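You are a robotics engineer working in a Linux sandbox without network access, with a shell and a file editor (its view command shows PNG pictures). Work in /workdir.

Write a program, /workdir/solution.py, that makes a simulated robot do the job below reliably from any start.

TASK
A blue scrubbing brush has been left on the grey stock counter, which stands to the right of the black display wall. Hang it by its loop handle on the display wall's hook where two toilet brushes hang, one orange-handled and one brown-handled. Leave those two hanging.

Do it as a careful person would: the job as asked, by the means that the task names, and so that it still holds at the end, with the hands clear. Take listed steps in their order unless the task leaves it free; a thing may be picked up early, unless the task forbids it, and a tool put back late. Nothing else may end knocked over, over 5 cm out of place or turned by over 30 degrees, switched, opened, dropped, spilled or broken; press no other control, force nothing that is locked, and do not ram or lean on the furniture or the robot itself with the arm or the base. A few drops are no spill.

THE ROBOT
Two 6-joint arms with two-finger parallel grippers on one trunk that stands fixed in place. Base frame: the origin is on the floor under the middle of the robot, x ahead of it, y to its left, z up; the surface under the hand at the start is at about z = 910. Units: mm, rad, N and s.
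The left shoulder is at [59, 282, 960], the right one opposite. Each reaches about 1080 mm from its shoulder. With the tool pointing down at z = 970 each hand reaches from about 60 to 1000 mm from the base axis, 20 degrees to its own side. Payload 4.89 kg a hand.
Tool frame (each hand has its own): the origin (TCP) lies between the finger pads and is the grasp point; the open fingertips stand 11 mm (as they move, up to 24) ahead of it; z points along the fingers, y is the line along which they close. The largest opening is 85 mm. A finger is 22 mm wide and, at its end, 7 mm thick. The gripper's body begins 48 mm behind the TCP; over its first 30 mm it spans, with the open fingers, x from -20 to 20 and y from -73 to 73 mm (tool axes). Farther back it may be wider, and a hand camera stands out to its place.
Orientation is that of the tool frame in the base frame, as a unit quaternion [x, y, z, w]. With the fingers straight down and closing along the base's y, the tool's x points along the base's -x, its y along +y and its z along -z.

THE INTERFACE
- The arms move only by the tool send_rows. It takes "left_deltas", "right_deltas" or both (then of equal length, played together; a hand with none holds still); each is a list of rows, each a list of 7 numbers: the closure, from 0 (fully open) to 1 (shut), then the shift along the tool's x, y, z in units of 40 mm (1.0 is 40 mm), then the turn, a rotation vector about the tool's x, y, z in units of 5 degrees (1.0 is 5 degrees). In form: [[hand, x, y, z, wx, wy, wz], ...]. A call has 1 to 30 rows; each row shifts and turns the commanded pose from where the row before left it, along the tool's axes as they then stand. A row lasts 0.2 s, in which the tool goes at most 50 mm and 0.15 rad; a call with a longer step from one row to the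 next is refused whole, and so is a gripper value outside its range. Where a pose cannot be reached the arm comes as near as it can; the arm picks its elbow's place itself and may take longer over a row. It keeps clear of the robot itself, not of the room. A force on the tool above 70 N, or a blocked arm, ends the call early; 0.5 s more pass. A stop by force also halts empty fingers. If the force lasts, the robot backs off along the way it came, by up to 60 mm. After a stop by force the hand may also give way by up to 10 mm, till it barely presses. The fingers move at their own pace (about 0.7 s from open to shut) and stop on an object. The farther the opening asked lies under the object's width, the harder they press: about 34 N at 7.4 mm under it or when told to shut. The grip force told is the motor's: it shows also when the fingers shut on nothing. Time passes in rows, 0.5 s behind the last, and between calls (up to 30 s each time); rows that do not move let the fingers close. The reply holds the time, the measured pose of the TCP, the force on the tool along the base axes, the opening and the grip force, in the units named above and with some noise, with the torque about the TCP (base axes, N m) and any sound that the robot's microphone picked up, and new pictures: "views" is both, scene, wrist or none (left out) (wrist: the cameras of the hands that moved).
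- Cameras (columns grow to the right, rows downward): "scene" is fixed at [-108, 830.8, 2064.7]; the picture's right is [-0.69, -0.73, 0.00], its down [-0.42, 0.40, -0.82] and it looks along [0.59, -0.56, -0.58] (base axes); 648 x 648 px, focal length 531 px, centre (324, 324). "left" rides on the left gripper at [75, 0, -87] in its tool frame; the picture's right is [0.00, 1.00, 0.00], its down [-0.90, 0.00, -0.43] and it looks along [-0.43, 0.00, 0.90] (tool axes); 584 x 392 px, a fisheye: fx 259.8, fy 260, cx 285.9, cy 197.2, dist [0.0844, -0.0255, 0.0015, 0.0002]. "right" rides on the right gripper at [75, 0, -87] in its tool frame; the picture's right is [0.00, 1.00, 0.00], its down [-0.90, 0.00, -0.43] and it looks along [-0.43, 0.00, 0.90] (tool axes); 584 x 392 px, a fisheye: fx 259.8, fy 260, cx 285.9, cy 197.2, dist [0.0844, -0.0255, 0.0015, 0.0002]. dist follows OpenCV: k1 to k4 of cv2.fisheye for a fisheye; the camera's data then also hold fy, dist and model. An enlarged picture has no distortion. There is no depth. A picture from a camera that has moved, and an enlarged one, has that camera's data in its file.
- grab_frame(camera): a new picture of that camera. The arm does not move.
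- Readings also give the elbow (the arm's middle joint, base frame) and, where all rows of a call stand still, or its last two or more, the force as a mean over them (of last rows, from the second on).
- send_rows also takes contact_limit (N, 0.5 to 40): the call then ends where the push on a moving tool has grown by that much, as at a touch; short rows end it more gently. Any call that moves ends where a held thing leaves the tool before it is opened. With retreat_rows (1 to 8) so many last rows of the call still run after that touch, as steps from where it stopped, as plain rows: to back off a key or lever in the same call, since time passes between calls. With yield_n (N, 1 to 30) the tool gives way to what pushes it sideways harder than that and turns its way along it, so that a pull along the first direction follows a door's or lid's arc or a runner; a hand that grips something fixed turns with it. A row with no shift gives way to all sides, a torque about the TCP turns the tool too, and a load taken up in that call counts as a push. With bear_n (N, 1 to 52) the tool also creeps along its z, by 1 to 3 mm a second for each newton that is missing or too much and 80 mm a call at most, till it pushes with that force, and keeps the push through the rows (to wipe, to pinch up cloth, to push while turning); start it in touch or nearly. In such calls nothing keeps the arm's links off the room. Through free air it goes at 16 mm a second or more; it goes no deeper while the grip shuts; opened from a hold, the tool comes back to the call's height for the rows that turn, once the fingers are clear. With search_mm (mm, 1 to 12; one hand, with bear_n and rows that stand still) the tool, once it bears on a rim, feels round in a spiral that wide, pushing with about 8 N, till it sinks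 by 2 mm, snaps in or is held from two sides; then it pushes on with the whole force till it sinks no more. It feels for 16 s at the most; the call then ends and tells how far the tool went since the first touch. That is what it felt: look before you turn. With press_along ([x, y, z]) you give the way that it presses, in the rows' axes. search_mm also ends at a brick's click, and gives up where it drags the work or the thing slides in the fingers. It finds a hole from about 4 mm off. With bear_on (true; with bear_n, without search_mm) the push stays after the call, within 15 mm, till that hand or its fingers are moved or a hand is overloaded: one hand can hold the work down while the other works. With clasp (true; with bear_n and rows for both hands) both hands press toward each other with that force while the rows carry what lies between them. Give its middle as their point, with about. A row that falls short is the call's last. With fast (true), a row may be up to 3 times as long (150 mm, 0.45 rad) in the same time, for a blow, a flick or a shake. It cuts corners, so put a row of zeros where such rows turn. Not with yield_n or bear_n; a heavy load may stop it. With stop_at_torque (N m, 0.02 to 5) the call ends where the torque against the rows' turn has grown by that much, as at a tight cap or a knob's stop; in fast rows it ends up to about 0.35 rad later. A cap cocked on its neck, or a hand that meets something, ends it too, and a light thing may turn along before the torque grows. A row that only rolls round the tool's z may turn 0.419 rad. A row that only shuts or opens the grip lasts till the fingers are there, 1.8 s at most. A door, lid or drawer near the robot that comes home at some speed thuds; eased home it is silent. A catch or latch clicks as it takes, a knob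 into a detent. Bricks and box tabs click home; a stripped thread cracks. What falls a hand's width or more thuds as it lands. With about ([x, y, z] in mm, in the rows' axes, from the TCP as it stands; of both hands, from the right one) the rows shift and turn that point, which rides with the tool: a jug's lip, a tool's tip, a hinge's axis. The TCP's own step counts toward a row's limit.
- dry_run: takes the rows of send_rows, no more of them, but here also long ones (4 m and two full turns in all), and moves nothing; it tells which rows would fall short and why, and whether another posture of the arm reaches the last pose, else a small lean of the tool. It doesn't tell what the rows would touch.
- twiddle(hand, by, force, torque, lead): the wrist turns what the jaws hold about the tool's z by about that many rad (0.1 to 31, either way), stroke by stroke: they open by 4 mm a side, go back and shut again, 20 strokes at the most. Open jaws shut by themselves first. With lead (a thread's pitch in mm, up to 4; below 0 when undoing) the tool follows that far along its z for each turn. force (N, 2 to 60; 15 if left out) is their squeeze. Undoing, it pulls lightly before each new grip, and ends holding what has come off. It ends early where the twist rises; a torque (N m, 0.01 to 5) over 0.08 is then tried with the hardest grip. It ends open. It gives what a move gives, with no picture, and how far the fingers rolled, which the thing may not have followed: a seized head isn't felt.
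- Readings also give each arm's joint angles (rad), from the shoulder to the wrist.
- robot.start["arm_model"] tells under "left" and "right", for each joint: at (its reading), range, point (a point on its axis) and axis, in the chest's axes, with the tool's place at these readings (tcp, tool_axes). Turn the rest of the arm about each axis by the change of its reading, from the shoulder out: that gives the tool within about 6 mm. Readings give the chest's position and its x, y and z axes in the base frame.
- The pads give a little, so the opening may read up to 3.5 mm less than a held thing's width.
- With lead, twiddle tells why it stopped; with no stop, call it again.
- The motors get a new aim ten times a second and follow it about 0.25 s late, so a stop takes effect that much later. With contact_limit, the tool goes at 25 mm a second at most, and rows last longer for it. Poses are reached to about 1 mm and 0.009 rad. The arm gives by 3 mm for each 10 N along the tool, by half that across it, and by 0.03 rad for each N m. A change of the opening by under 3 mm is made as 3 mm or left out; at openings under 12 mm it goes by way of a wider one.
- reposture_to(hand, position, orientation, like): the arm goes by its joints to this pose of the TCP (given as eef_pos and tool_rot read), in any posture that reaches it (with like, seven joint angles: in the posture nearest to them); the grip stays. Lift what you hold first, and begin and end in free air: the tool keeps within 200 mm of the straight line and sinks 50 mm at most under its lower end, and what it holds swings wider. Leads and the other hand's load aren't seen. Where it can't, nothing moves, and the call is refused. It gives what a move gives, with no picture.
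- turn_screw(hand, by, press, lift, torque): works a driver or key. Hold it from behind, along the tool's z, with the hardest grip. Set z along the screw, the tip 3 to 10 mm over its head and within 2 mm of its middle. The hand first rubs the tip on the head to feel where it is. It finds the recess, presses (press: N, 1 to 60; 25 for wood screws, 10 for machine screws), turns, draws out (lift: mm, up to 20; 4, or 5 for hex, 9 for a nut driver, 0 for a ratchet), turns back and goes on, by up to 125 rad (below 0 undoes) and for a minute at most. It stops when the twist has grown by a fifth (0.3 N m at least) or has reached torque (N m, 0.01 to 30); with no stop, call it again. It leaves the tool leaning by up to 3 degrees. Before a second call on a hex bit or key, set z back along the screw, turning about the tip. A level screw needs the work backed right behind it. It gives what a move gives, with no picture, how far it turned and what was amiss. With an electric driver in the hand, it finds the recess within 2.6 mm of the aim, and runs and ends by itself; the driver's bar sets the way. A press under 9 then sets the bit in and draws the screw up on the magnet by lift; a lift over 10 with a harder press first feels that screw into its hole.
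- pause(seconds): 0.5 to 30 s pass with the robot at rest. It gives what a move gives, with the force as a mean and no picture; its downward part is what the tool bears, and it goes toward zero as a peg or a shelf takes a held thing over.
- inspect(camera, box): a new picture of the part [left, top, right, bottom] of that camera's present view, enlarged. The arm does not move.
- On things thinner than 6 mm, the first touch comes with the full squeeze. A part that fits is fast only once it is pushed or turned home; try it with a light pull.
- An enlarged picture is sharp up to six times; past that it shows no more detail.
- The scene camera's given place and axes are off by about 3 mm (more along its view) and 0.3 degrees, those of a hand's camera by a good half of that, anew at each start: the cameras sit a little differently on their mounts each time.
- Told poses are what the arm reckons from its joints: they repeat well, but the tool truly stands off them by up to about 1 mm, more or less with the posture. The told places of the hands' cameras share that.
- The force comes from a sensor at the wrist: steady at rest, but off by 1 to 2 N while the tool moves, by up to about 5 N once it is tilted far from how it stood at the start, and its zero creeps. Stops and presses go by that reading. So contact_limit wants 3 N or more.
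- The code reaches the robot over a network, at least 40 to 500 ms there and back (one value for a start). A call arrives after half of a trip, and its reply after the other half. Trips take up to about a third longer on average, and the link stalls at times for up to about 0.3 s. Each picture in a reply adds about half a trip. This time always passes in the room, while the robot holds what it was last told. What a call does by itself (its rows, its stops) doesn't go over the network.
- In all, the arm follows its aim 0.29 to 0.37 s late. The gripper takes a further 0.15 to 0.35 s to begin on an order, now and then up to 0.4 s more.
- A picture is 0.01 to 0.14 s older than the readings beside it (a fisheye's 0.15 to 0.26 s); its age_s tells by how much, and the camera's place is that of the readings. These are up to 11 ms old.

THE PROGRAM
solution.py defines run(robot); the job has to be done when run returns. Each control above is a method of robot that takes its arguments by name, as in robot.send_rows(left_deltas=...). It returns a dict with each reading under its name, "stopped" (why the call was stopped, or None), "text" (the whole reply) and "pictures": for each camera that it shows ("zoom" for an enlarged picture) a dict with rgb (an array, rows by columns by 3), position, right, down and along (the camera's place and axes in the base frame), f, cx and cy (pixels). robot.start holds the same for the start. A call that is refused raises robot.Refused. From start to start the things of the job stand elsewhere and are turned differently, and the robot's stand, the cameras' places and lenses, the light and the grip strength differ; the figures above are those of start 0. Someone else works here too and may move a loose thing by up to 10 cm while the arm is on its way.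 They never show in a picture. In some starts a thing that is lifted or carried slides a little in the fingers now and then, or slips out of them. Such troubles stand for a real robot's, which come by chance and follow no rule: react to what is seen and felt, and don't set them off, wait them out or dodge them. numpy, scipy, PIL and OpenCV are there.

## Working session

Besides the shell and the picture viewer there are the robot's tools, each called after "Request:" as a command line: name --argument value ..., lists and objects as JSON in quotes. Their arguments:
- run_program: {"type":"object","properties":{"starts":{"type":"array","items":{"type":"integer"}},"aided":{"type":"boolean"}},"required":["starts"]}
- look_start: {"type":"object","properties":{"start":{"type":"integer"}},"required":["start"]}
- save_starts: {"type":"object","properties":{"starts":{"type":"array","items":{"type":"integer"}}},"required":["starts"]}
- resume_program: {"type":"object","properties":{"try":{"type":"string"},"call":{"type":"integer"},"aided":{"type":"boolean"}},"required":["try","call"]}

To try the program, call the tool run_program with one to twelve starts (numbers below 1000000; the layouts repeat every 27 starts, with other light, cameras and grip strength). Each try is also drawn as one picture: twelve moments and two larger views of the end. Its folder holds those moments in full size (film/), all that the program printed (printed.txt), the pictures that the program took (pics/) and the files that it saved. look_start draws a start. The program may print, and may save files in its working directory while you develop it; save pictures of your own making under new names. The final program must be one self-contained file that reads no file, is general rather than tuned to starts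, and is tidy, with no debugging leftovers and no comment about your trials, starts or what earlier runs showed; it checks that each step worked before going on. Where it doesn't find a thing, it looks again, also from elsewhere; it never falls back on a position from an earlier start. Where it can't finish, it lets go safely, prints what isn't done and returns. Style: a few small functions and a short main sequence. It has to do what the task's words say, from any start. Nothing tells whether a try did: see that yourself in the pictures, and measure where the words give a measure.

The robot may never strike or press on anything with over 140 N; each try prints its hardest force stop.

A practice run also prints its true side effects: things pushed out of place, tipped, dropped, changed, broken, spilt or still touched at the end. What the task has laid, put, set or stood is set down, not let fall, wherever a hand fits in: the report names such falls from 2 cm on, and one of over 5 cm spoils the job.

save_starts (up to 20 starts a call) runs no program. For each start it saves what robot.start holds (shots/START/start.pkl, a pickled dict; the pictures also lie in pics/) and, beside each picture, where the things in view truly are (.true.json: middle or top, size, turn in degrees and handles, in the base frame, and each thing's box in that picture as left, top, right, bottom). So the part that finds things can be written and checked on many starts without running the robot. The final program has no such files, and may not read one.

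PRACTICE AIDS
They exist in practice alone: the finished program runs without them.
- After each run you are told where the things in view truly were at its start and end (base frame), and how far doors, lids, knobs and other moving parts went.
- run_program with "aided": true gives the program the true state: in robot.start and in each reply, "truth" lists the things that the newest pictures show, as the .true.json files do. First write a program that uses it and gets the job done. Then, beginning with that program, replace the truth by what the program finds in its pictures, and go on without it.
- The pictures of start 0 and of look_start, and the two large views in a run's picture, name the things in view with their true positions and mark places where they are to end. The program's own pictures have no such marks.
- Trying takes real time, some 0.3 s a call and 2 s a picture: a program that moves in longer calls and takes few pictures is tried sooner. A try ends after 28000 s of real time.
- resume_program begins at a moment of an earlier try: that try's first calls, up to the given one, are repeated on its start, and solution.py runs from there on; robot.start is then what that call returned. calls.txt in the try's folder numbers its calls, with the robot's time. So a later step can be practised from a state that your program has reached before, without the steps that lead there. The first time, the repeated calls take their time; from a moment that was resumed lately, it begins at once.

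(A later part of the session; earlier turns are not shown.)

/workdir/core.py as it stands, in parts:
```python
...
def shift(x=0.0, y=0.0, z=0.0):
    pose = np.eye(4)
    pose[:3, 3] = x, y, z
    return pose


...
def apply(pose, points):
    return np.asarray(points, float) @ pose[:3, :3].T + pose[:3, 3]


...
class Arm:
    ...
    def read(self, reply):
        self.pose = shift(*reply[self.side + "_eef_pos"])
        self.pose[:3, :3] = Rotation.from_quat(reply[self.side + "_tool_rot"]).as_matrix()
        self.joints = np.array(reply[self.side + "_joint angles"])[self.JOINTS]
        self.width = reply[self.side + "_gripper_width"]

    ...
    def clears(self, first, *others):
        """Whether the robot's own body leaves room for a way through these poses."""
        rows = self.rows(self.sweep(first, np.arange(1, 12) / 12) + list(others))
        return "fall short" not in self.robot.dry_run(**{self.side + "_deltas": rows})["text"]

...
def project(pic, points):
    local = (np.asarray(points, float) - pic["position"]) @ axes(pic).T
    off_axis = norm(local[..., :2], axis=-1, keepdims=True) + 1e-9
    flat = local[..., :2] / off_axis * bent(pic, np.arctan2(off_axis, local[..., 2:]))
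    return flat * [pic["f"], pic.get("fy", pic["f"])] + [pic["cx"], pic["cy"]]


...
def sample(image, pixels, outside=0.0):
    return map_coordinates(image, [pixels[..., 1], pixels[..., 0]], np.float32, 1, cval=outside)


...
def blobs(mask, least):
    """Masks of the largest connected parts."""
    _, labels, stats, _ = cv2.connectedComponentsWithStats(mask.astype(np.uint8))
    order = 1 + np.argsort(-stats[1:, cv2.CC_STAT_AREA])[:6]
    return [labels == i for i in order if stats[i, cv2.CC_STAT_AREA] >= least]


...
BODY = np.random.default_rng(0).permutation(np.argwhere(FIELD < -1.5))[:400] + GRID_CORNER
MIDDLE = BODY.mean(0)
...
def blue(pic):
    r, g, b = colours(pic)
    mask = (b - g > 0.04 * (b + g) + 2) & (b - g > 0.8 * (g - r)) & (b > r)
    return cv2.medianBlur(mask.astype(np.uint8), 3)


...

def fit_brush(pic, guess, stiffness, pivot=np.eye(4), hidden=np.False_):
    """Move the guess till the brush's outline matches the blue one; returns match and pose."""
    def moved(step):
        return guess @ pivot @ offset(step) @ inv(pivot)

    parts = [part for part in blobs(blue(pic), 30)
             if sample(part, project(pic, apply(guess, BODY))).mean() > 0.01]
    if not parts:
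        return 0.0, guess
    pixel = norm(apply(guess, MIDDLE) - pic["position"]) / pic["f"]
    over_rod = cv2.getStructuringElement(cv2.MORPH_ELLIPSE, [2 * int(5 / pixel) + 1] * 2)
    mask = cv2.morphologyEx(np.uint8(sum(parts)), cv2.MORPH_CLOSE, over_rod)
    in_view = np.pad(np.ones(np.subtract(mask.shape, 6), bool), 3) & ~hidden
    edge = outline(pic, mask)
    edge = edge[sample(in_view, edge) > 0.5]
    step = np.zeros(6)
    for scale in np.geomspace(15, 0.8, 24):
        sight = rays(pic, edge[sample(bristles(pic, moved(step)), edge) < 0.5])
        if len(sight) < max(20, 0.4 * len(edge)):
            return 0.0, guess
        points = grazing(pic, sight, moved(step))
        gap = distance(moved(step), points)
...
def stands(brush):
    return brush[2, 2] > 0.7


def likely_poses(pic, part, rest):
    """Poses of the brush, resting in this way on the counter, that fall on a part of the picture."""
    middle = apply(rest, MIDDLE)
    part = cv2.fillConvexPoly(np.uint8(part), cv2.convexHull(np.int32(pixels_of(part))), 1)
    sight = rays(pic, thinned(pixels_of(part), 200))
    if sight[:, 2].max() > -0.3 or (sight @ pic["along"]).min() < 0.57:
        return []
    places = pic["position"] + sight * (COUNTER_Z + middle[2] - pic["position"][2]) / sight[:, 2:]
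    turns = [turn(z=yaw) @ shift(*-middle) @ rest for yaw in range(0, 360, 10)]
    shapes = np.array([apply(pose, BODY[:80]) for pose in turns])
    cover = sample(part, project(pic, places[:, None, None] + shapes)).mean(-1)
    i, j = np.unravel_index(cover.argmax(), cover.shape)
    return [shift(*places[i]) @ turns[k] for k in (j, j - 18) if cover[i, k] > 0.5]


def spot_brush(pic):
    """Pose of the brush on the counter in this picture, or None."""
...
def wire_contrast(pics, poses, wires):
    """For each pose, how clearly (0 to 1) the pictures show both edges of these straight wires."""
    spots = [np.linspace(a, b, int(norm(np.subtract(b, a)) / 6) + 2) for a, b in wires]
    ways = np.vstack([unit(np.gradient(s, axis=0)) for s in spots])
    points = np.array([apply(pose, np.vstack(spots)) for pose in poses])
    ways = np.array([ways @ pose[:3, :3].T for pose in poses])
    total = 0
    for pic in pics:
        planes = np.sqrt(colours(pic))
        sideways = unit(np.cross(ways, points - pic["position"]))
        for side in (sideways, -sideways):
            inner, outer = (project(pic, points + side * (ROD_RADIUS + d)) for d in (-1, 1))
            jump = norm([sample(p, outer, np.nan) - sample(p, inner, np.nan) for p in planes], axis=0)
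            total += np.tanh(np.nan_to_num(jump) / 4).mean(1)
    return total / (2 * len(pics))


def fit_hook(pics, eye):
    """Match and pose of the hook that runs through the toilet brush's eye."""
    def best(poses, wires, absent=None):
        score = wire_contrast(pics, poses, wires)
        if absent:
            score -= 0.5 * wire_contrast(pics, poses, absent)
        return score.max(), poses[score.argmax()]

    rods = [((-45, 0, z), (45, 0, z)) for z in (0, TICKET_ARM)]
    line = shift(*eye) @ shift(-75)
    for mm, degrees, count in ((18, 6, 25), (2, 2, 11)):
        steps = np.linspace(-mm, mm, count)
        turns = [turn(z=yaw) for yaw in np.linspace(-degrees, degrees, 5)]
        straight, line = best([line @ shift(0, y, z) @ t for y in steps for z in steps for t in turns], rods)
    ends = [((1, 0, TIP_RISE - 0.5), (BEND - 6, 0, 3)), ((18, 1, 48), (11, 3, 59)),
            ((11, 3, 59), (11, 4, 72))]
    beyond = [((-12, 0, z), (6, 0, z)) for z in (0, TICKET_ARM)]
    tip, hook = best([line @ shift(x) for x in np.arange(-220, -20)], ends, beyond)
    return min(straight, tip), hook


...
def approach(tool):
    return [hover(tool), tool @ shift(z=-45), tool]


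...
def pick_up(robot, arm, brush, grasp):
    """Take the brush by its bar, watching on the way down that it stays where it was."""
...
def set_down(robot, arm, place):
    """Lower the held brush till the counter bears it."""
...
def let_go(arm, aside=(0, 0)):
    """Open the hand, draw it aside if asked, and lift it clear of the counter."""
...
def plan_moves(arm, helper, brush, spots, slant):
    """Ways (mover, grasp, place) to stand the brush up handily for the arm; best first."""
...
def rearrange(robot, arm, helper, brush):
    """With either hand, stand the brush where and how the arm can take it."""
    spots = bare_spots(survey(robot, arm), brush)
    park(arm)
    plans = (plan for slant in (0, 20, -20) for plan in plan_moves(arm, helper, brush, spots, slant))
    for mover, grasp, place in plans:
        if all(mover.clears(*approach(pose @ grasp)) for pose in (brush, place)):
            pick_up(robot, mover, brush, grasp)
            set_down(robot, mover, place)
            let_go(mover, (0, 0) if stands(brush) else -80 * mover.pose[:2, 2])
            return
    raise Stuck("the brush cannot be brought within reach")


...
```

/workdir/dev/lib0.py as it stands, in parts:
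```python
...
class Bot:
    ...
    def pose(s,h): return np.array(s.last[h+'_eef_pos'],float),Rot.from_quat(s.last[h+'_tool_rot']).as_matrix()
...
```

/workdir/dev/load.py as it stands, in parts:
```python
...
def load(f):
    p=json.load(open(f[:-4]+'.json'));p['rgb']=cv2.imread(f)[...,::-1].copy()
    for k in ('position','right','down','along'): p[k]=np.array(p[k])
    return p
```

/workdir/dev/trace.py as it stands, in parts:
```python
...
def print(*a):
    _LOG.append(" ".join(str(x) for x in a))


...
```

```bash
cd /workdir; awk 'length>100{print FILENAME": "FNR": "length}' core.py; python - <<'E'
import ast,re,collections
src=open('core.py').read(); t=ast.parse(src)
names=collections.Counter(re.findall(r'[A-Za-z_]\w*',src))
defs=[n.name for n in ast.walk(t) if isinstance(n,(ast.FunctionDef,ast.ClassDef))]+[x.id for n in ast.walk(t) if isinstance(n,ast.Assign) for tg in n.targets for x in ast.walk(tg) if isinstance(x,ast.Name)]
print('unused',[d for d in set(defs) if names[d]<2])
for f in ast.walk(t):
    if isinstance(f,ast.FunctionDef):
        used={x.id for x in ast.walk(f) if isinstance(x,ast.Name)}
        un=[a.arg for a in f.args.args if a.arg not in used]
        if un: print(f.name,'unused args',un)
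        if f.end_lineno-f.lineno>20: print(f.name,f.end_lineno-f.lineno+1)
E
sed -n 55,185p core.py
```

```text
core.py: 397: 101
core.py: 467: 102
core.py: 485: 109
core.py: 719: 101
unused ['run', '__init__']
fit_brush 34
    return np.asarray(points, float) @ pose[:3, :3].T + pose[:3, 3]


def unit(v):
    return v / norm(v, axis=-1, keepdims=True)


CAMERA = (75, 0, -87)   # place of a hand's camera in the tool frame


def viewpoint(eye, target, camera_side):
    """Tool pose that puts the hand's camera at eye, looking at target."""
    z = unit(np.subtract(target, eye))
    y = unit(np.cross(z, camera_side))
    camera = shift(*eye)
    camera[:3, :3] = np.c_[np.cross(y, z), y, z]
    return camera @ inv(shift(*CAMERA) @ turn(y=-25.5))


# ---------------------------------------------------------------- arms

class Arm:
    JOINTS = [0, 1, 3, 4, 5, 6]
    BASE = (60, 420, 960)
    UPPER, LOWER, ASIDE, WRIST, HAND = 425, 392, 134, 100, 242
    # Elbow up and wrist unflipped, as at the start, with a margin to the singular postures.
    LOW = np.array([-1.5, -1.0, 0.3, -1.0, 0.35, -3.0])
    HIGH = np.array([1.6, 1.3, 2.6, 4.6, 2.56, 3.0])

    def __init__(self, robot, side):
        self.robot, self.side = robot, side
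        self.mirror = np.diag([1, 1 if side == "left" else -1, 1, 1])
        self.closure = 0.0
        self.wall = 750.0       # how far ahead the room ends
        self.held = None        # pose of the tool on the brush while it is gripped
        self.taken_from = None  # where that brush stood
        self.read(robot.start)

    def read(self, reply):
        self.pose = shift(*reply[self.side + "_eef_pos"])
        self.pose[:3, :3] = Rotation.from_quat(reply[self.side + "_tool_rot"]).as_matrix()
        self.joints = np.array(reply[self.side + "_joint angles"])[self.JOINTS]
        self.width = reply[self.side + "_gripper_width"]

    def forward(self, joints):
        """Tool pose at these joint angles."""
        pan, lift, elbow, pitch, wave, roll = np.degrees(joints)
        pose = (shift(*self.BASE) @ turn(z=-pan) @ turn(y=lift) @ shift(z=self.UPPER)
                @ turn(y=elbow) @ shift(z=self.LOWER) @ turn(y=-pitch)
                @ shift(self.WRIST, -self.ASIDE) @ turn(x=wave - 90) @ turn(z=roll)
                @ turn(y=180) @ shift(z=self.HAND))
        return self.mirror @ pose @ self.mirror

    def room_ahead(self, pose):
        """Gap between the wall and the fingers, the camera or the wrist."""
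        return self.wall - 55 - apply(pose, [(0, 0, 0), CAMERA, (0, 0, -self.HAND)])[:, 0].max()

    def solve(self, goal):
        """Joint angles that reach the goal clear of the counter and the wall, or None."""
        x, y, z, place = (self.mirror @ goal @ self.mirror)[:3].T
        wrist = place - self.HAND * z - self.BASE
        with np.errstate(invalid="ignore"):
            pan = -np.arctan2(wrist[1], wrist[0]) - np.arcsin(self.ASIDE / norm(wrist[:2]))
            ahead, across = (np.cos(pan), -np.sin(pan), 0), (np.sin(pan), np.cos(pan), 0)
            link = unit(np.cross(z, across))
            out, up = (wrist - self.WRIST * link) @ ahead, wrist[2] - self.WRIST * link[2]
            elbow = np.arccos((out ** 2 + up ** 2 - self.UPPER ** 2 - self.LOWER ** 2)
                              / (2 * self.UPPER * self.LOWER))
            lift = np.arctan2(out, up) - np.angle(self.UPPER + self.LOWER * np.exp(1j * elbow))
            joints = np.array([pan, lift, elbow, lift + elbow + np.arctan2(link[2], link @ ahead),
                               np.arccos(-z @ across), np.arctan2(-link @ y, -link @ x)])
        clear = up > 90 and self.room_ahead(goal) > 0
        return joints if clear and np.all((joints > self.LOW) & (joints < self.HIGH)) else None

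    def reaches(self, *goals):
        return all(self.solve(goal) is not None for goal in goals)

    def sweep(self, goal, shares):
        """Poses at these shares of the way to the goal.

        All joints turn together, except that the hand neither dips nor bulges toward the wall.
        """
        end = self.solve(goal)
        if end is None:
            raise Failed(f"a pose is out of the {self.side} arm's reach")
        lowest = min(self.pose[2, 3], goal[2, 3])
        gaps = np.minimum([self.room_ahead(self.pose), np.inf, np.inf, self.room_ahead(goal)], 130)
        path = []
        for share, gap in zip(shares, np.interp(shares, (0, 0.3, 0.7, 1), gaps)):
            pose = self.forward(self.joints + share * (end - self.joints))
            back, up = max(0, gap - self.room_ahead(pose)), max(0, lowest - pose[2, 3])
            path.append(shift(-back, 0, up) @ pose)
        return path + [goal]

    def rows(self, path):
        return [[self.closure, *(between(a, b) / [40, 40, 40, 5, 5, 5]).tolist()]
                for a, b in zip([self.pose] + path, path)]

    def clears(self, first, *others):
        """Whether the robot's own body leaves room for a way through these poses."""
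        rows = self.rows(self.sweep(first, np.arange(1, 12) / 12) + list(others))
        return "fall short" not in self.robot.dry_run(**{self.side + "_deltas": rows})["text"]

    def follow(self, path, **options):
        """Go through these poses, one a row; returns why the arm fell short, or None."""
        rows = self.rows(path)
        for i in range(0, len(rows), 30):
            reply = self.robot.send_rows(**{self.side + "_deltas": rows[i:i + 30]}, **options)
            self.read(reply)
            if reply["stopped"]:
                return reply["stopped"]
        return None if near(self.pose, path[-1], 8, 4) else "no room to go on"

    def line(self, goal, pace=20.0, **options):
        """Go straight to the goal at pace mm a row."""
        step = between(self.pose, goal)
        count = int(max(norm(step[:3]) / pace, norm(step[3:]) / 5)) + 1
        path = [self.pose @ offset(step * (i + 1) / count) for i in range(count)]
        return self.follow(path, **options)

    def swing(self, goal):
        """Go to the goal through free air, starting and ending gently."""
        for count in range(2, 150, 2):
            path = self.sweep(goal, (1 - np.cos(np.pi * np.arange(1, count) / count)) / 2)
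            if all(near(a, b, 42, 7.5) for a, b in zip([self.pose] + path, path)):
                break
        stopped = self.follow(path)
        if stopped and ("force" in stopped or "blocked" in stopped):
            raise Stuck(f"something is in the {self.side} arm's way")
        if stopped:
            raise Failed(f"the {self.side} arm did not get there ({stopped})")
```

```bash
cd /workdir; python - <<'E'
s=open('core.py').read()
def rep(a,b):
    global s
    assert s.count(a)==1,a
    s=s.replace(a,b)
rep('"""Poses of the brush, resting in this way on the counter, that fall on a part of the picture."""','"""Poses of the brush, resting like this on the counter, that cover a part of the picture."""')
rep('''            jump = norm([sample(p, outer, np.nan) - sample(p, inner, np.nan) for p in planes], axis=0)
            total += np.tanh(np.nan_to_num(jump) / 4).mean(1)
''','''            jumps = [sample(p, outer, np.nan) - sample(p, inner, np.nan) for p in planes]
            total += np.tanh(np.nan_to_num(norm(jumps, axis=0)) / 4).mean(1)
''')
rep('''        straight, line = best([line @ shift(0, y, z) @ t for y in steps for z in steps for t in turns], rods)
''','''        poses = [line @ shift(0, y, z) @ t for y in steps for z in steps for t in turns]
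        straight, line = best(poses, rods)
''')
rep('''    plans = (plan for slant in (0, 20, -20) for plan in plan_moves(arm, helper, brush, spots, slant))
    for mover, grasp, place in plans:
        if all(mover.clears(*approach(pose @ grasp)) for pose in (brush, place)):
            pick_up(robot, mover, brush, grasp)
            set_down(robot, mover, place)
            let_go(mover, (0, 0) if stands(brush) else -80 * mover.pose[:2, 2])
            return
''','''    for slant in (0, 20, -20):
        for mover, grasp, place in plan_moves(arm, helper, brush, spots, slant):
            if all(mover.clears(*approach(pose @ grasp)) for pose in (brush, place)):
                pick_up(robot, mover, brush, grasp)
                set_down(robot, mover, place)
                let_go(mover, (0, 0) if stands(brush) else -80 * mover.pose[:2, 2])
                return
''')
rep('''def fit_brush(pic, guess, stiffness, pivot=np.eye(4), hidden=np.False_):''','''def blue_at(pic, brush, gap):
    """Mask of the blue patches that the brush touches, with gaps of that many pixels closed."""
    mask = np.zeros(pic["rgb"].shape[:2], np.uint8)
    for part in blobs(blue(pic), 30):
        if sample(part, project(pic, apply(brush, BODY))).mean() > 0.01:
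            mask[part] = 1
    disc = cv2.getStructuringElement(cv2.MORPH_ELLIPSE, [2 * int(gap / 2) + 1] * 2)
    return cv2.morphologyEx(mask, cv2.MORPH_CLOSE, disc)


def fit_brush(pic, guess, stiffness, pivot=np.eye(4), hidden=np.False_):''')
rep('''    parts = [part for part in blobs(blue(pic), 30)
             if sample(part, project(pic, apply(guess, BODY))).mean() > 0.01]
    if not parts:
        return 0.0, guess
    pixel = norm(apply(guess, MIDDLE) - pic["position"]) / pic["f"]
    over_rod = cv2.getStructuringElement(cv2.MORPH_ELLIPSE, [2 * int(5 / pixel) + 1] * 2)
    mask = cv2.morphologyEx(np.uint8(sum(parts)), cv2.MORPH_CLOSE, over_rod)
''','''    pixel = norm(apply(guess, MIDDLE) - pic["position"]) / pic["f"]
    mask = blue_at(pic, guess, 10 / pixel)
    if not mask.any():
        return 0.0, guess
''')
open('core.py','w').write(s)
E
awk 'length>100' core.py; cat > dev/t24.py <<'E'
import sys,glob,pickle,json; sys.path.insert(0,'/workdir'); sys.path.insert(0,'/workdir/dev')
import core, core_v20, numpy as np
for f in sorted(glob.glob('/workdir/shots/*/start.pkl'))[:12]:
    s=pickle.load(open(f,'rb'))
    for k,p in s['pictures'].items():
        a,b=core.spot_brush(p),core_v20.spot_brush(p)
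        print('=' if (a is None and b is None) else round(float(np.abs(a-b).max()),3),end=' ')
E
python dev/t24.py; cp core.py solution.py
```

```text
0.0 = = 0.0 0.0 0.0 0.0 = = = 0.0 = 0.0 0.0 = 0.0 0.0 = 0.0 0.0 = = 0.0 = 0.0 0.0 = 0.0 = = 0.0 0.0 0.0 0.0 0.0 0.0 
```

Request:
run_program --starts '[14,15,16,17,18,19,20,21,22,23,24,25]' --aided false

```text
start 14: the program ran to its end; ended at 110 s after 47 calls; force stops 0; side effects: none; picture: runs/022_start14/film.png
truly, at the start (base frame, mm): scrubbing brush middle [430.0, -46.0, 952.0], turned 91.0 degrees; brush hook top [657.0, 649.0, 1659.0], turned -90.0 degrees; rubber stamp middle [550.0, -380.0, 949.0], turned -90.0 degrees; delivery card middle [380.0, -420.0, 911.0], turned -86.0 degrees; tape dispenser middle [720.0, -200.0, 946.0], turned -96.0 degrees; ink pad middle [720.0, -420.0, 918.0], turned -90.0 degrees; light switch rocker middle [878.0, -100.0, 1243.0], turned to 7.0 degrees (shut -7.0, open 7.0); stapler arm middle [679.0, 19.0, 951.0], turned to -0.0 degrees (shut 0.0, open 9.0); orange-handled curved toilet brush middle [680.0, 646.0, 1440.0], turned -90.0 degrees
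truly, at the end (base frame, mm): scrubbing brush middle [572.0, 643.0, 1601.0], turned -90.0 degrees; brush hook top [657.0, 649.0, 1659.0], turned -90.0 degrees; brush ticket holder middle [531.0, 657.0, 1754.0], turned to 0.0 degrees (shut 0.0, open 80.0); orange-handled curved toilet brush middle [680.0, 646.0, 1440.0], turned -90.0 degrees; delivery card middle [380.0, -420.0, 911.0], turned -86.0 degrees; boxed squeegee middle [629.0, 803.0, 1755.0], turned -90.0 degrees; rubber stamp middle [550.0, -380.0, 949.0], turned -90.0 degrees; boxed squeegee middle [670.0, 805.0, 1755.0], turned -90.0 degrees; brown-handled curved toilet brush middle [777.0, 647.0, 1440.0], turned -90.0 degrees; boxed squeegee middle [711.0, 806.0, 1755.0], turned -90.0 degrees; boxed squeegee middle [752.0, 806.0, 1755.0], turned -90.0 degrees
truly, parts that move: light switch rocker turns from -7 (shut) to 7 (open) degrees: 7 at the start, 7 to 7 on the way, 7 at the end; stapler arm turns from 0 (shut) to 9 (open) degrees: -0 at the start, -0 to -0 on the way, -0 at the end; brush ticket holder turns from 0 (shut) to 80 (open) degrees: 0 at the start, 0 to 0 on the way, 0 at the end; squeegee ticket holder turns from 0 (shut) to 120 (open) degrees: 0 at the start, 0 to 0 on the way, 0 at the end; top stock counter drawer slides from 0 (shut) to 475 (open) mm: 0 at the start, 0 to 0 on the way, 0 at the end; second stock counter drawer slides from 0 (shut) to 475 (open) mm: 0 at the start, 0 to 0 on the way, 0 at the end; mop ticket holder turns from 0 (shut) to 120 (open) degrees: 0 at the start, 0 to 0 on the way, 0 at the end
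The scrubbing brush hangs on the hook.

start 15: the program ran to its end; ended at 89 s after 47 calls; force stops 0; side effects: none; picture: runs/022_start15/film.png
truly, at the start (base frame, mm): scrubbing brush middle [522.0, -190.0, 952.0], turned -107.0 degrees; brush hook top [657.0, 599.0, 1659.0], turned -90.0 degrees; rubber stamp middle [550.0, -430.0, 949.0], turned -90.0 degrees; tape dispenser middle [720.0, -250.0, 946.0], turned -96.0 degrees; light switch rocker middle [878.0, -150.0, 1243.0], turned to 7.0 degrees (shut -7.0, open 7.0); delivery card middle [380.0, -470.0, 911.0], turned -86.0 degrees; orange-handled curved toilet brush middle [680.0, 596.0, 1440.0], turned -90.0 degrees; stapler arm middle [673.0, -31.0, 951.0], turned to -0.0 degrees (shut 0.0, open 9.0); ink pad middle [720.0, -470.0, 918.0], turned -90.0 degrees; stapler middle [673.0, -30.0, 926.0], turned -78.0 degrees; brown-handled curved toilet brush middle [777.0, 597.0, 1440.0], turned -90.0 degrees
truly, at the end (base frame, mm): scrubbing brush middle [571.0, 594.0, 1601.0], turned -89.0 degrees; brush hook top [657.0, 599.0, 1659.0], turned -90.0 degrees; brush ticket holder middle [531.0, 607.0, 1754.0], turned to 0.0 degrees (shut 0.0, open 80.0); orange-handled curved toilet brush middle [680.0, 596.0, 1440.0], turned -90.0 degrees; delivery card middle [380.0, -470.0, 911.0], turned -86.0 degrees; rubber stamp middle [550.0, -430.0, 949.0], turned -90.0 degrees; boxed squeegee middle [629.0, 753.0, 1755.0], turned -90.0 degrees; boxed squeegee middle [670.0, 755.0, 1755.0], turned -90.0 degrees; brown-handled curved toilet brush middle [777.0, 597.0, 1440.0], turned -90.0 degrees; boxed squeegee middle [711.0, 756.0, 1755.0], turned -90.0 degrees;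 boxed squeegee middle [752.0, 756.0, 1755.0], turned -90.0 degrees
truly, parts that move: light switch rocker turns from -7 (shut) to 7 (open) degrees: 7 at the start, 7 to 7 on the way, 7 at the end; stapler arm turns from 0 (shut) to 9 (open) degrees: -0 at the start, -0 to -0 on the way, -0 at the end; brush ticket holder turns from 0 (shut) to 80 (open) degrees: 0 at the start, 0 to 0 on the way, 0 at the end; squeegee ticket holder turns from 0 (shut) to 120 (open) degrees: 0 at the start, 0 to 0 on the way, 0 at the end; mop ticket holder turns from 0 (shut) to 120 (open) degrees: 0 at the start, 0 to 0 on the way, 0 at the end
The scrubbing brush hangs on the hook.

start 16: the program ran to its end; ended at 92 s after 47 calls; force stops 0; side effects: none; picture: runs/022_start16/film.png
truly, at the start (base frame, mm): scrubbing brush middle [285.0, 17.0, 952.0], turned 87.0 degrees; brush hook top [607.0, 649.0, 1659.0], turned -90.0 degrees; rubber stamp middle [500.0, -380.0, 949.0], turned -90.0 degrees; tape dispenser middle [670.0, -200.0, 946.0], turned -96.0 degrees; light switch rocker middle [828.0, -100.0, 1243.0], turned to 7.0 degrees (shut -7.0, open 7.0); ink pad middle [670.0, -420.0, 918.0], turned -90.0 degrees; delivery card middle [330.0, -420.0, 911.0], turned -86.0 degrees; orange-handled curved toilet brush middle [630.0, 646.0, 1440.0], turned -90.0 degrees; stapler arm middle [729.0, 19.0, 951.0], turned to -0.0 degrees (shut 0.0, open 9.0)
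truly, at the end (base frame, mm): scrubbing brush middle [522.0, 644.0, 1601.0], turned -89.0 degrees; brush hook top [607.0, 649.0, 1659.0], turned -90.0 degrees; brush ticket holder middle [481.0, 657.0, 1754.0], turned to 0.0 degrees (shut 0.0, open 80.0); orange-handled curved toilet brush middle [630.0, 646.0, 1440.0], turned -90.0 degrees; rubber stamp middle [500.0, -380.0, 949.0], turned -90.0 degrees; delivery card middle [330.0, -420.0, 911.0], turned -86.0 degrees; boxed squeegee middle [579.0, 803.0, 1755.0], turned -90.0 degrees; boxed squeegee middle [620.0, 805.0, 1755.0], turned -90.0 degrees; brown-handled curved toilet brush middle [727.0, 647.0, 1440.0], turned -90.0 degrees; boxed squeegee middle [661.0, 806.0, 1755.0], turned -90.0 degrees; ink pad middle [670.0, -420.0, 918.0], turned -90.0 degrees; boxed squeegee middle [702.0, 806.0, 1755.0], turned -90.0 degrees; measuring jug middle [640.0, -680.0, 982.0], turned 110.0 degrees
truly, parts that move: light switch rocker turns from -7 (shut) to 7 (open) degrees: 7 at the start, 7 to 7 on the way, 7 at the end; stapler arm turns from 0 (shut) to 9 (open) degrees: -0 at the start, -0 to -0 on the way, -0 at the end; brush ticket holder turns from 0 (shut) to 80 (open) degrees: 0 at the start, 0 to 0 on the way, 0 at the end; squeegee ticket holder turns from 0 (shut) to 120 (open) degrees: 0 at the start, 0 to 0 on the way, 0 at the end; top stock counter drawer slides from 0 (shut) to 475 (open) mm: 0 at the start, 0 to 0 on the way, 0 at the end; second stock counter drawer slides from 0 (shut) to 475 (open) mm: 0 at the start, 0 to 0 on the way, 0 at the end; mop ticket holder turns from 0 (shut) to 120 (open) degrees: 0 at the start, 0 to 0 on the way, 0 at the end
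The scrubbing brush hangs on the hook.

start 17: the program ran to its end; ended at 150 s after 71 calls; force stops 0; side effects: none; picture: runs/022_start17/film.png
truly, at the start (base frame, mm): scrubbing brush middle [365.0, -87.0, 952.0], turned 138.0 degrees; rubber stamp middle [500.0, -430.0, 949.0], turned -90.0 degrees; light switch rocker middle [828.0, -150.0, 1243.0], turned to 7.0 degrees (shut -7.0, open 7.0); tape dispenser middle [670.0, -250.0, 946.0], turned -96.0 degrees; orange-handled curved toilet brush middle [630.0, 596.0, 1440.0], turned -90.0 degrees; ink pad middle [670.0, -470.0, 918.0], turned -90.0 degrees; delivery card middle [330.0, -470.0, 911.0], turned -86.0 degrees; brown-handled curved toilet brush middle [727.0, 597.0, 1440.0], turned -90.0 degrees
truly, at the end (base frame, mm): scrubbing brush middle [522.0, 594.0, 1601.0], turned -91.0 degrees; brush hook top [607.0, 599.0, 1659.0], turned -90.0 degrees; brush ticket holder middle [481.0, 607.0, 1754.0], turned to 0.0 degrees (shut 0.0, open 80.0); orange-handled curved toilet brush middle [630.0, 596.0, 1440.0], turned -90.0 degrees; rubber stamp middle [500.0, -430.0, 949.0], turned -90.0 degrees; boxed squeegee middle [579.0, 753.0, 1755.0], turned -90.0 degrees; delivery card middle [330.0, -470.0, 911.0], turned -86.0 degrees; boxed squeegee middle [620.0, 755.0, 1755.0], turned -90.0 degrees; brown-handled curved toilet brush middle [727.0, 597.0, 1440.0], turned -90.0 degrees; boxed squeegee middle [661.0, 756.0, 1755.0], turned -90.0 degrees; ink pad middle [670.0, -470.0, 918.0], turned -90.0 degrees; boxed squeegee middle [702.0, 756.0, 1755.0], turned -90.0 degrees
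truly, parts that move: light switch rocker turns from -7 (shut) to 7 (open) degrees: 7 at the start, 7 to 7 on the way, 7 at the end; brush ticket holder turns from 0 (shut) to 80 (open) degrees: 0 at the start, 0 to 0 on the way, 0 at the end; squeegee ticket holder turns from 0 (shut) to 120 (open) degrees: 0 at the start, 0 to 0 on the way, 0 at the end; stapler arm turns from 0 (shut) to 9 (open) degrees: -0 at the start, -0 to -0 on the way, -0 at the end; top stock counter drawer slides from 0 (shut) to 475 (open) mm: 0 at the start, 0 to 0 on the way, 0 at the end; second stock counter drawer slides from 0 (shut) to 475 (open) mm: 0 at the start, 0 to 0 on the way, 0 at the end; mop ticket holder turns from 0 (shut) to 120 (open) degrees: 0 at the start, 0 to 0 on the way, 0 at the end
The scrubbing brush hangs on the hook.

start 18: the program ran to its end; ended at 102 s after 47 calls; force stops 0; side effects: none; picture: runs/022_start18/film.png
truly, at the start (base frame, mm): scrubbing brush middle [366.0, -73.0, 952.0], turned -37.0 degrees; brush hook top [657.0, 649.0, 1659.0], turned -90.0 degrees; rubber stamp middle [550.0, -380.0, 949.0], turned -90.0 degrees; delivery card middle [380.0, -420.0, 911.0], turned -86.0 degrees; tape dispenser middle [720.0, -200.0, 946.0], turned -96.0 degrees; ink pad middle [720.0, -420.0, 918.0], turned -90.0 degrees; light switch rocker middle [878.0, -100.0, 1243.0], turned to 7.0 degrees (shut -7.0, open 7.0); orange-handled curved toilet brush middle [680.0, 646.0, 1440.0], turned -90.0 degrees
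truly, at the end (base frame, mm): scrubbing brush middle [572.0, 644.0, 1601.0], turned -90.0 degrees; brush hook top [657.0, 649.0, 1659.0], turned -90.0 degrees; brush ticket holder middle [531.0, 657.0, 1754.0], turned to 0.0 degrees (shut 0.0, open 80.0); orange-handled curved toilet brush middle [680.0, 646.0, 1440.0], turned -90.0 degrees; delivery card middle [380.0, -420.0, 911.0], turned -86.0 degrees; boxed squeegee middle [629.0, 803.0, 1755.0], turned -90.0 degrees; rubber stamp middle [550.0, -380.0, 949.0], turned -90.0 degrees; boxed squeegee middle [670.0, 805.0, 1755.0], turned -90.0 degrees; brown-handled curved toilet brush middle [777.0, 647.0, 1440.0], turned -90.0 degrees; boxed squeegee middle [711.0, 806.0, 1755.0], turned -90.0 degrees; boxed squeegee middle [752.0, 806.0, 1755.0], turned -90.0 degrees
truly, parts that move: light switch rocker turns from -7 (shut) to 7 (open) degrees: 7 at the start, 7 to 7 on the way, 7 at the end; brush ticket holder turns from 0 (shut) to 80 (open) degrees: 0 at the start, 0 to 0 on the way, 0 at the end; squeegee ticket holder turns from 0 (shut) to 120 (open) degrees: 0 at the start, 0 to 0 on the way, 0 at the end; stapler arm turns from 0 (shut) to 9 (open) degrees: -0 at the start, -0 to -0 on the way, -0 at the end; top stock counter drawer slides from 0 (shut) to 475 (open) mm: 0 at the start, 0 to 0 on the way, 0 at the end; second stock counter drawer slides from 0 (shut) to 475 (open) mm: 0 at the start, 0 to 0 on the way, 0 at the end; mop ticket holder turns from 0 (shut) to 120 (open) degrees: 0 at the start, 0 to 0 on the way, 0 at the end
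The scrubbing brush hangs on the hook.

start 19: the program ran to its end; ended at 169 s after 85 calls; force stops 0; side effects: none; picture: runs/022_start19/film.png
truly, at the start (base frame, mm): scrubbing brush middle [398.0, -43.0, 952.0], turned 19.0 degrees; brush hook top [707.0, 599.0, 1659.0], turned -90.0 degrees; rubber stamp middle [600.0, -430.0, 949.0], turned -90.0 degrees; delivery card middle [430.0, -470.0, 911.0], turned -86.0 degrees; tape dispenser middle [770.0, -250.0, 946.0], turned -96.0 degrees; orange-handled curved toilet brush middle [730.0, 596.0, 1440.0], turned -90.0 degrees; light switch rocker middle [928.0, -150.0, 1243.0], turned to 7.0 degrees (shut -7.0, open 7.0); ink pad middle [770.0, -470.0, 918.0], turned -90.0 degrees
truly, at the end (base frame, mm): scrubbing brush middle [621.0, 594.0, 1601.0], turned -89.0 degrees; brush hook top [707.0, 599.0, 1659.0], turned -90.0 degrees; brush ticket holder middle [581.0, 607.0, 1754.0], turned to 0.0 degrees (shut 0.0, open 80.0); orange-handled curved toilet brush middle [730.0, 596.0, 1440.0], turned -90.0 degrees; delivery card middle [430.0, -470.0, 911.0], turned -86.0 degrees; boxed squeegee middle [679.0, 753.0, 1755.0], turned -90.0 degrees; rubber stamp middle [600.0, -430.0, 949.0], turned -90.0 degrees; boxed squeegee middle [720.0, 755.0, 1755.0], turned -90.0 degrees; brown-handled curved toilet brush middle [827.0, 597.0, 1440.0], turned -90.0 degrees; boxed squeegee middle [761.0, 756.0, 1755.0], turned -90.0 degrees; boxed squeegee middle [802.0, 756.0, 1755.0], turned -90.0 degrees
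truly, parts that move: light switch rocker turns from -7 (shut) to 7 (open) degrees: 7 at the start, 7 to 7 on the way, 7 at the end; brush ticket holder turns from 0 (shut) to 80 (open) degrees: 0 at the start, 0 to 0 on the way, 0 at the end; squeegee ticket holder turns from 0 (shut) to 120 (open) degrees: 0 at the start, 0 to 0 on the way, 0 at the end; stapler arm turns from 0 (shut) to 9 (open) degrees: -0 at the start, -0 to -0 on the way, -0 at the end; top stock counter drawer slides from 0 (shut) to 475 (open) mm: 0 at the start, 0 to 0 on the way, 0 at the end; second stock counter drawer slides from 0 (shut) to 475 (open) mm: 0 at the start, 0 to 0 on the way, 0 at the end; mop ticket holder turns from 0 (shut) to 120 (open) degrees: 0 at the start, 0 to 0 on the way, 0 at the end
Trouble: the brush did not come up.
The scrubbing brush hangs on the hook.

start 20: the program ran to its end; ended at 92 s after 48 calls; force stops 0; side effects: none; picture: runs/022_start20/film.png
truly, at the start (base frame, mm): scrubbing brush middle [383.0, -82.0, 952.0], turned 169.0 degrees; brush hook top [607.0, 649.0, 1659.0], turned -90.0 degrees; rubber stamp middle [500.0, -380.0, 949.0], turned -90.0 degrees; tape dispenser middle [670.0, -200.0, 946.0], turned -96.0 degrees; light switch rocker middle [828.0, -100.0, 1243.0], turned to 7.0 degrees (shut -7.0, open 7.0); ink pad middle [670.0, -420.0, 918.0], turned -90.0 degrees; delivery card middle [330.0, -420.0, 911.0], turned -86.0 degrees; stapler arm middle [616.0, 19.0, 951.0], turned to -0.0 degrees (shut 0.0, open 9.0); orange-handled curved toilet brush middle [630.0, 646.0, 1440.0], turned -90.0 degrees; stapler middle [616.0, 20.0, 926.0], turned -78.0 degrees
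truly, at the end (base frame, mm): scrubbing brush middle [522.0, 643.0, 1601.0], turned -88.0 degrees; brush hook top [607.0, 649.0, 1659.0], turned -90.0 degrees; brush ticket holder middle [481.0, 657.0, 1754.0], turned to 0.0 degrees (shut 0.0, open 80.0); orange-handled curved toilet brush middle [630.0, 646.0, 1440.0], turned -90.0 degrees; rubber stamp middle [500.0, -380.0, 949.0], turned -90.0 degrees; delivery card middle [330.0, -420.0, 911.0], turned -86.0 degrees; boxed squeegee middle [579.0, 803.0, 1755.0], turned -90.0 degrees; boxed squeegee middle [620.0, 805.0, 1755.0], turned -90.0 degrees; brown-handled curved toilet brush middle [727.0, 647.0, 1440.0], turned -90.0 degrees; boxed squeegee middle [661.0, 806.0, 1755.0], turned -90.0 degrees; ink pad middle [670.0, -420.0, 918.0], turned -90.0 degrees; boxed squeegee middle [702.0, 806.0, 1755.0], turned -90.0 degrees; measuring jug middle [640.0, -680.0, 982.0], turned 110.0 degrees
truly, parts that move: light switch rocker turns from -7 (shut) to 7 (open) degrees: 7 at the start, 7 to 7 on the way, 7 at the end; stapler arm turns from 0 (shut) to 9 (open) degrees: -0 at the start, -0 to -0 on the way, -0 at the end; brush ticket holder turns from 0 (shut) to 80 (open) degrees: 0 at the start, 0 to 0 on the way, 0 at the end; squeegee ticket holder turns from 0 (shut) to 120 (open) degrees: 0 at the start, 0 to 0 on the way, 0 at the end; top stock counter drawer slides from 0 (shut) to 475 (open) mm: 0 at the start, 0 to 0 on the way, 0 at the end; second stock counter drawer slides from 0 (shut) to 475 (open) mm: 0 at the start, 0 to 0 on the way, 0 at the end; mop ticket holder turns from 0 (shut) to 120 (open) degrees: 0 at the start, 0 to 0 on the way, 0 at the end
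The scrubbing brush hangs on the hook.

start 21: the program ran to its end; ended at 178 s after 75 calls; force stops 0; side effects: scrubber on the floor; picture: runs/022_start21/film.png
truly, at the start (base frame, mm): scrubbing brush middle [392.0, -95.0, 952.0], turned -111.0 degrees; brush hook top [707.0, 649.0, 1659.0], turned -90.0 degrees; rubber stamp middle [600.0, -380.0, 949.0], turned -90.0 degrees; delivery card middle [430.0, -420.0, 911.0], turned -86.0 degrees; tape dispenser middle [770.0, -200.0, 946.0], turned -96.0 degrees; ink pad middle [770.0, -420.0, 918.0], turned -90.0 degrees; stapler arm middle [723.0, 19.0, 951.0], turned to -0.0 degrees (shut 0.0, open 9.0)
truly, at the end (base frame, mm): scrubbing brush middle [658.0, 290.0, 26.0], turned 105.0 degrees; brush hook top [707.0, 649.0, 1659.0], turned -90.0 degrees; delivery card middle [430.0, -420.0, 911.0], turned -86.0 degrees; rubber stamp middle [600.0, -380.0, 949.0], turned -90.0 degrees
truly, parts that move: stapler arm turns from 0 (shut) to 9 (open) degrees: -0 at the start, -0 to -0 on the way, -0 at the end; brush ticket holder turns from 0 (shut) to 80 (open) degrees: 0 at the start, 0 to 0 on the way, 0 at the end; squeegee ticket holder turns from 0 (shut) to 120 (open) degrees: 0 at the start, 0 to 0 on the way, 0 at the end; light switch rocker turns from -7 (shut) to 7 (open) degrees: 7 at the start, 7 to 7 on the way, 7 at the end; top stock counter drawer slides from 0 (shut) to 475 (open) mm: 0 at the start, 0 to 0 on the way, 0 at the end; second stock counter drawer slides from 0 (shut) to 475 (open) mm: 0 at the start, 0 to 0 on the way, 0 at the end
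Trouble: the left arm did not get there (stopped in row 13 (left hand): the held thing left the tool; the commanded pose is now the measured one).
Trouble: the right arm did not get there (stopped in row 19 (right hand): the held thing left the tool; the commanded pose is now the measured one).
Trouble: the scrubbing brush is not to be seen on the counter.
Not done: the scrubbing brush does not hang on the hook.

start 22: the program ran to its end; ended at 136 s after 61 calls; force stops 0; side effects: none; picture: runs/022_start22/film.png
truly, at the start (base frame, mm): scrubbing brush middle [423.0, -135.0, 952.0], turned -145.0 degrees; brush hook top [657.0, 649.0, 1659.0], turned -90.0 degrees; rubber stamp middle [550.0, -380.0, 949.0], turned -90.0 degrees; delivery card middle [380.0, -420.0, 911.0], turned -86.0 degrees; tape dispenser middle [720.0, -200.0, 946.0], turned -96.0 degrees; ink pad middle [720.0, -420.0, 918.0], turned -90.0 degrees; light switch rocker middle [878.0, -100.0, 1243.0], turned to 7.0 degrees (shut -7.0, open 7.0); stapler arm middle [685.0, 19.0, 951.0], turned to -0.0 degrees (shut 0.0, open 9.0); orange-handled curved toilet brush middle [680.0, 646.0, 1440.0], turned -90.0 degrees
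truly, at the end (base frame, mm): scrubbing brush middle [572.0, 644.0, 1601.0], turned -87.0 degrees; brush hook top [657.0, 649.0, 1659.0], turned -90.0 degrees; brush ticket holder middle [531.0, 657.0, 1754.0], turned to 0.0 degrees (shut 0.0, open 80.0); orange-handled curved toilet brush middle [680.0, 646.0, 1440.0], turned -90.0 degrees; delivery card middle [380.0, -420.0, 911.0], turned -86.0 degrees; boxed squeegee middle [629.0, 803.0, 1755.0], turned -90.0 degrees; rubber stamp middle [550.0, -380.0, 949.0], turned -90.0 degrees; boxed squeegee middle [670.0, 805.0, 1755.0], turned -90.0 degrees; brown-handled curved toilet brush middle [777.0, 647.0, 1440.0], turned -90.0 degrees; boxed squeegee middle [711.0, 806.0, 1755.0], turned -90.0 degrees; squeegee ticket holder middle [440.0, 804.0, 1910.0], turned to 0.0 degrees (shut 0.0, open 120.0); boxed squeegee middle [752.0, 806.0, 1755.0], turned -90.0 degrees
truly, parts that move: light switch rocker turns from -7 (shut) to 7 (open) degrees: 7 at the start, 7 to 7 on the way, 7 at the end; stapler arm turns from 0 (shut) to 9 (open) degrees: -0 at the start, -0 to -0 on the way, -0 at the end; brush ticket holder turns from 0 (shut) to 80 (open) degrees: 0 at the start, 0 to 0 on the way, 0 at the end; squeegee ticket holder turns from 0 (shut) to 120 (open) degrees: 0 at the start, 0 to 0 on the way, 0 at the end; top stock counter drawer slides from 0 (shut) to 475 (open) mm: 0 at the start, 0 to 0 on the way, 0 at the end; second stock counter drawer slides from 0 (shut) to 475 (open) mm: 0 at the start, 0 to 0 on the way, 0 at the end; mop ticket holder turns from 0 (shut) to 120 (open) degrees: 0 at the start, 0 to 0 on the way, 0 at the end
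Trouble: the brush is no longer where it was.
The scrubbing brush hangs on the hook.

start 23: the program ran to its end; ended at 151 s after 75 calls; force stops 0; side effects: none; picture: runs/022_start23/film.png
truly, at the start (base frame, mm): scrubbing brush middle [443.0, -180.0, 952.0], turned 126.0 degrees; brush hook top [657.0, 599.0, 1659.0], turned -90.0 degrees; rubber stamp middle [550.0, -430.0, 949.0], turned -90.0 degrees; tape dispenser middle [720.0, -250.0, 946.0], turned -96.0 degrees; light switch rocker middle [878.0, -150.0, 1243.0], turned to 7.0 degrees (shut -7.0, open 7.0); delivery card middle [380.0, -470.0, 911.0], turned -86.0 degrees; orange-handled curved toilet brush middle [680.0, 596.0, 1440.0], turned -90.0 degrees; stapler arm middle [663.0, -31.0, 951.0], turned to -0.0 degrees (shut 0.0, open 9.0); ink pad middle [720.0, -470.0, 918.0], turned -90.0 degrees; stapler middle [663.0, -30.0, 926.0], turned -78.0 degrees; brown-handled curved toilet brush middle [777.0, 597.0, 1440.0], turned -90.0 degrees
truly, at the end (base frame, mm): scrubbing brush middle [570.0, 593.0, 1601.0], turned -91.0 degrees; brush hook top [657.0, 599.0, 1659.0], turned -90.0 degrees; brush ticket holder middle [531.0, 607.0, 1754.0], turned to 0.0 degrees (shut 0.0, open 80.0); orange-handled curved toilet brush middle [680.0, 596.0, 1440.0], turned -90.0 degrees; delivery card middle [380.0, -470.0, 911.0], turned -86.0 degrees; rubber stamp middle [550.0, -430.0, 949.0], turned -90.0 degrees; boxed squeegee middle [629.0, 753.0, 1755.0], turned -90.0 degrees; boxed squeegee middle [670.0, 755.0, 1755.0], turned -90.0 degrees; brown-handled curved toilet brush middle [777.0, 597.0, 1440.0], turned -90.0 degrees; boxed squeegee middle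 [711.0, 756.0, 1755.0], turned -90.0 degrees; squeegee ticket holder middle [440.0, 754.0, 1910.0], turned to 0.0 degrees (shut 0.0, open 120.0); boxed squeegee middle [752.0, 756.0, 1755.0], turned -90.0 degrees
truly, parts that move: light switch rocker turns from -7 (shut) to 7 (open) degrees: 7 at the start, 7 to 7 on the way, 7 at the end; stapler arm turns from 0 (shut) to 9 (open) degrees: -0 at the start, -0 to -0 on the way, -0 at the end; brush ticket holder turns from 0 (shut) to 80 (open) degrees: 0 at the start, 0 to 0 on the way, 0 at the end; squeegee ticket holder turns from 0 (shut) to 120 (open) degrees: 0 at the start, 0 to 0 on the way, 0 at the end; top stock counter drawer slides from 0 (shut) to 475 (open) mm: 0 at the start, 0 to 0 on the way, 0 at the end; second stock counter drawer slides from 0 (shut) to 475 (open) mm: 0 at the start, 0 to 0 on the way, 0 at the end; mop ticket holder turns from 0 (shut) to 120 (open) degrees: 0 at the start, 0 to 0 on the way, 0 at the end
Trouble: the left arm did not get there (stopped in row 17 (left hand): the held thing left the tool; the commanded pose is now the measured one).
The scrubbing brush hangs on the hook.

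start 24: the program ran to its end; ended at 115 s after 50 calls; force stops 0; side effects: none; picture: runs/022_start24/film.png
truly, at the start (base frame, mm): scrubbing brush middle [397.0, -71.0, 952.0], turned 137.0 degrees; brush hook top [707.0, 599.0, 1659.0], turned -90.0 degrees; rubber stamp middle [600.0, -430.0, 949.0], turned -90.0 degrees; delivery card middle [430.0, -470.0, 911.0], turned -86.0 degrees; tape dispenser middle [770.0, -250.0, 946.0], turned -96.0 degrees; orange-handled curved toilet brush middle [730.0, 596.0, 1440.0], turned -90.0 degrees; stapler arm middle [721.0, -31.0, 951.0], turned to -0.0 degrees (shut 0.0, open 9.0); light switch rocker middle [928.0, -150.0, 1243.0], turned to 7.0 degrees (shut -7.0, open 7.0); ink pad middle [770.0, -470.0, 918.0], turned -90.0 degrees; stapler middle [721.0, -30.0, 926.0], turned -78.0 degrees
truly, at the end (base frame, mm): scrubbing brush middle [623.0, 594.0, 1601.0], turned -89.0 degrees; brush hook top [707.0, 599.0, 1659.0], turned -90.0 degrees; brush ticket holder middle [581.0, 607.0, 1754.0], turned to 0.0 degrees (shut 0.0, open 80.0); orange-handled curved toilet brush middle [730.0, 596.0, 1440.0], turned -90.0 degrees; delivery card middle [430.0, -470.0, 911.0], turned -86.0 degrees; boxed squeegee middle [679.0, 753.0, 1755.0], turned -90.0 degrees; boxed squeegee middle [720.0, 755.0, 1755.0], turned -90.0 degrees; rubber stamp middle [600.0, -430.0, 949.0], turned -90.0 degrees; brown-handled curved toilet brush middle [827.0, 597.0, 1440.0], turned -90.0 degrees; boxed squeegee middle [761.0, 756.0, 1755.0], turned -90.0 degrees; squeegee ticket holder middle [490.0, 754.0, 1910.0], turned to 0.0 degrees (shut 0.0, open 120.0); boxed squeegee middle [802.0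, 756.0, 1755.0], turned -90.0 degrees
truly, parts that move: stapler arm turns from 0 (shut) to 9 (open) degrees: -0 at the start, -0 to -0 on the way, -0 at the end; light switch rocker turns from -7 (shut) to 7 (open) degrees: 7 at the start, 7 to 7 on the way, 7 at the end; brush ticket holder turns from 0 (shut) to 80 (open) degrees: 0 at the start, 0 to 0 on the way, 0 at the end; squeegee ticket holder turns from 0 (shut) to 120 (open) degrees: 0 at the start, 0 to 0 on the way, 0 at the end; top stock counter drawer slides from 0 (shut) to 475 (open) mm: 0 at the start, 0 to 0 on the way, 0 at the end; second stock counter drawer slides from 0 (shut) to 475 (open) mm: 0 at the start, 0 to 0 on the way, 0 at the end; second squeegee ticket holder turns from 0 (shut) to 120 (open) degrees: 0 at the start, 0 to 0 on the way, 0 at the end; mop ticket holder turns from 0 (shut) to 120 (open) degrees: 0 at the start, 0 to 0 on the way, 0 at the end
The scrubbing brush hangs on the hook.

start 25: the program ran to its end; ended at 90 s after 47 calls; force stops 0; side effects: none; picture: runs/022_start25/film.png
truly, at the start (base frame, mm): scrubbing brush middle [362.0, -92.0, 952.0], turned 81.0 degrees; brush hook top [707.0, 599.0, 1659.0], turned -90.0 degrees; rubber stamp middle [600.0, -430.0, 949.0], turned -90.0 degrees; delivery card middle [430.0, -470.0, 911.0], turned -86.0 degrees; tape dispenser middle [770.0, -250.0, 946.0], turned -96.0 degrees; orange-handled curved toilet brush middle [730.0, 596.0, 1440.0], turned -90.0 degrees; light switch rocker middle [928.0, -150.0, 1243.0], turned to 7.0 degrees (shut -7.0, open 7.0); ink pad middle [770.0, -470.0, 918.0], turned -90.0 degrees
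truly, at the end (base frame, mm): scrubbing brush middle [622.0, 594.0, 1601.0], turned -90.0 degrees; brush hook top [707.0, 599.0, 1659.0], turned -90.0 degrees; brush ticket holder middle [581.0, 607.0, 1754.0], turned to 0.0 degrees (shut 0.0, open 80.0); orange-handled curved toilet brush middle [730.0, 596.0, 1440.0], turned -90.0 degrees; delivery card middle [430.0, -470.0, 911.0], turned -86.0 degrees; boxed squeegee middle [679.0, 753.0, 1755.0], turned -90.0 degrees; rubber stamp middle [600.0, -430.0, 949.0], turned -90.0 degrees; boxed squeegee middle [720.0, 755.0, 1755.0], turned -90.0 degrees; brown-handled curved toilet brush middle [827.0, 597.0, 1440.0], turned -90.0 degrees; boxed squeegee middle [761.0, 756.0, 1755.0], turned -90.0 degrees; boxed squeegee middle [802.0, 756.0, 1755.0], turned -90.0 degrees
truly, parts that move: light switch rocker turns from -7 (shut) to 7 (open) degrees: 7 at the start, 7 to 7 on the way, 7 at the end; brush ticket holder turns from 0 (shut) to 80 (open) degrees: 0 at the start, 0 to 0 on the way, 0 at the end; squeegee ticket holder turns from 0 (shut) to 120 (open) degrees: 0 at the start, 0 to 0 on the way, 0 at the end; stapler arm turns from 0 (shut) to 9 (open) degrees: -0 at the start, -0 to -0 on the way, -0 at the end; top stock counter drawer slides from 0 (shut) to 475 (open) mm: 0 at the start, 0 to 0 on the way, 0 at the end; second stock counter drawer slides from 0 (shut) to 475 (open) mm: 0 at the start, 0 to 0 on the way, 0 at the end; mop ticket holder turns from 0 (shut) to 120 (open) degrees: 0 at the start, 0 to 0 on the way, 0 at the end
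The scrubbing brush hangs on the hook.
```

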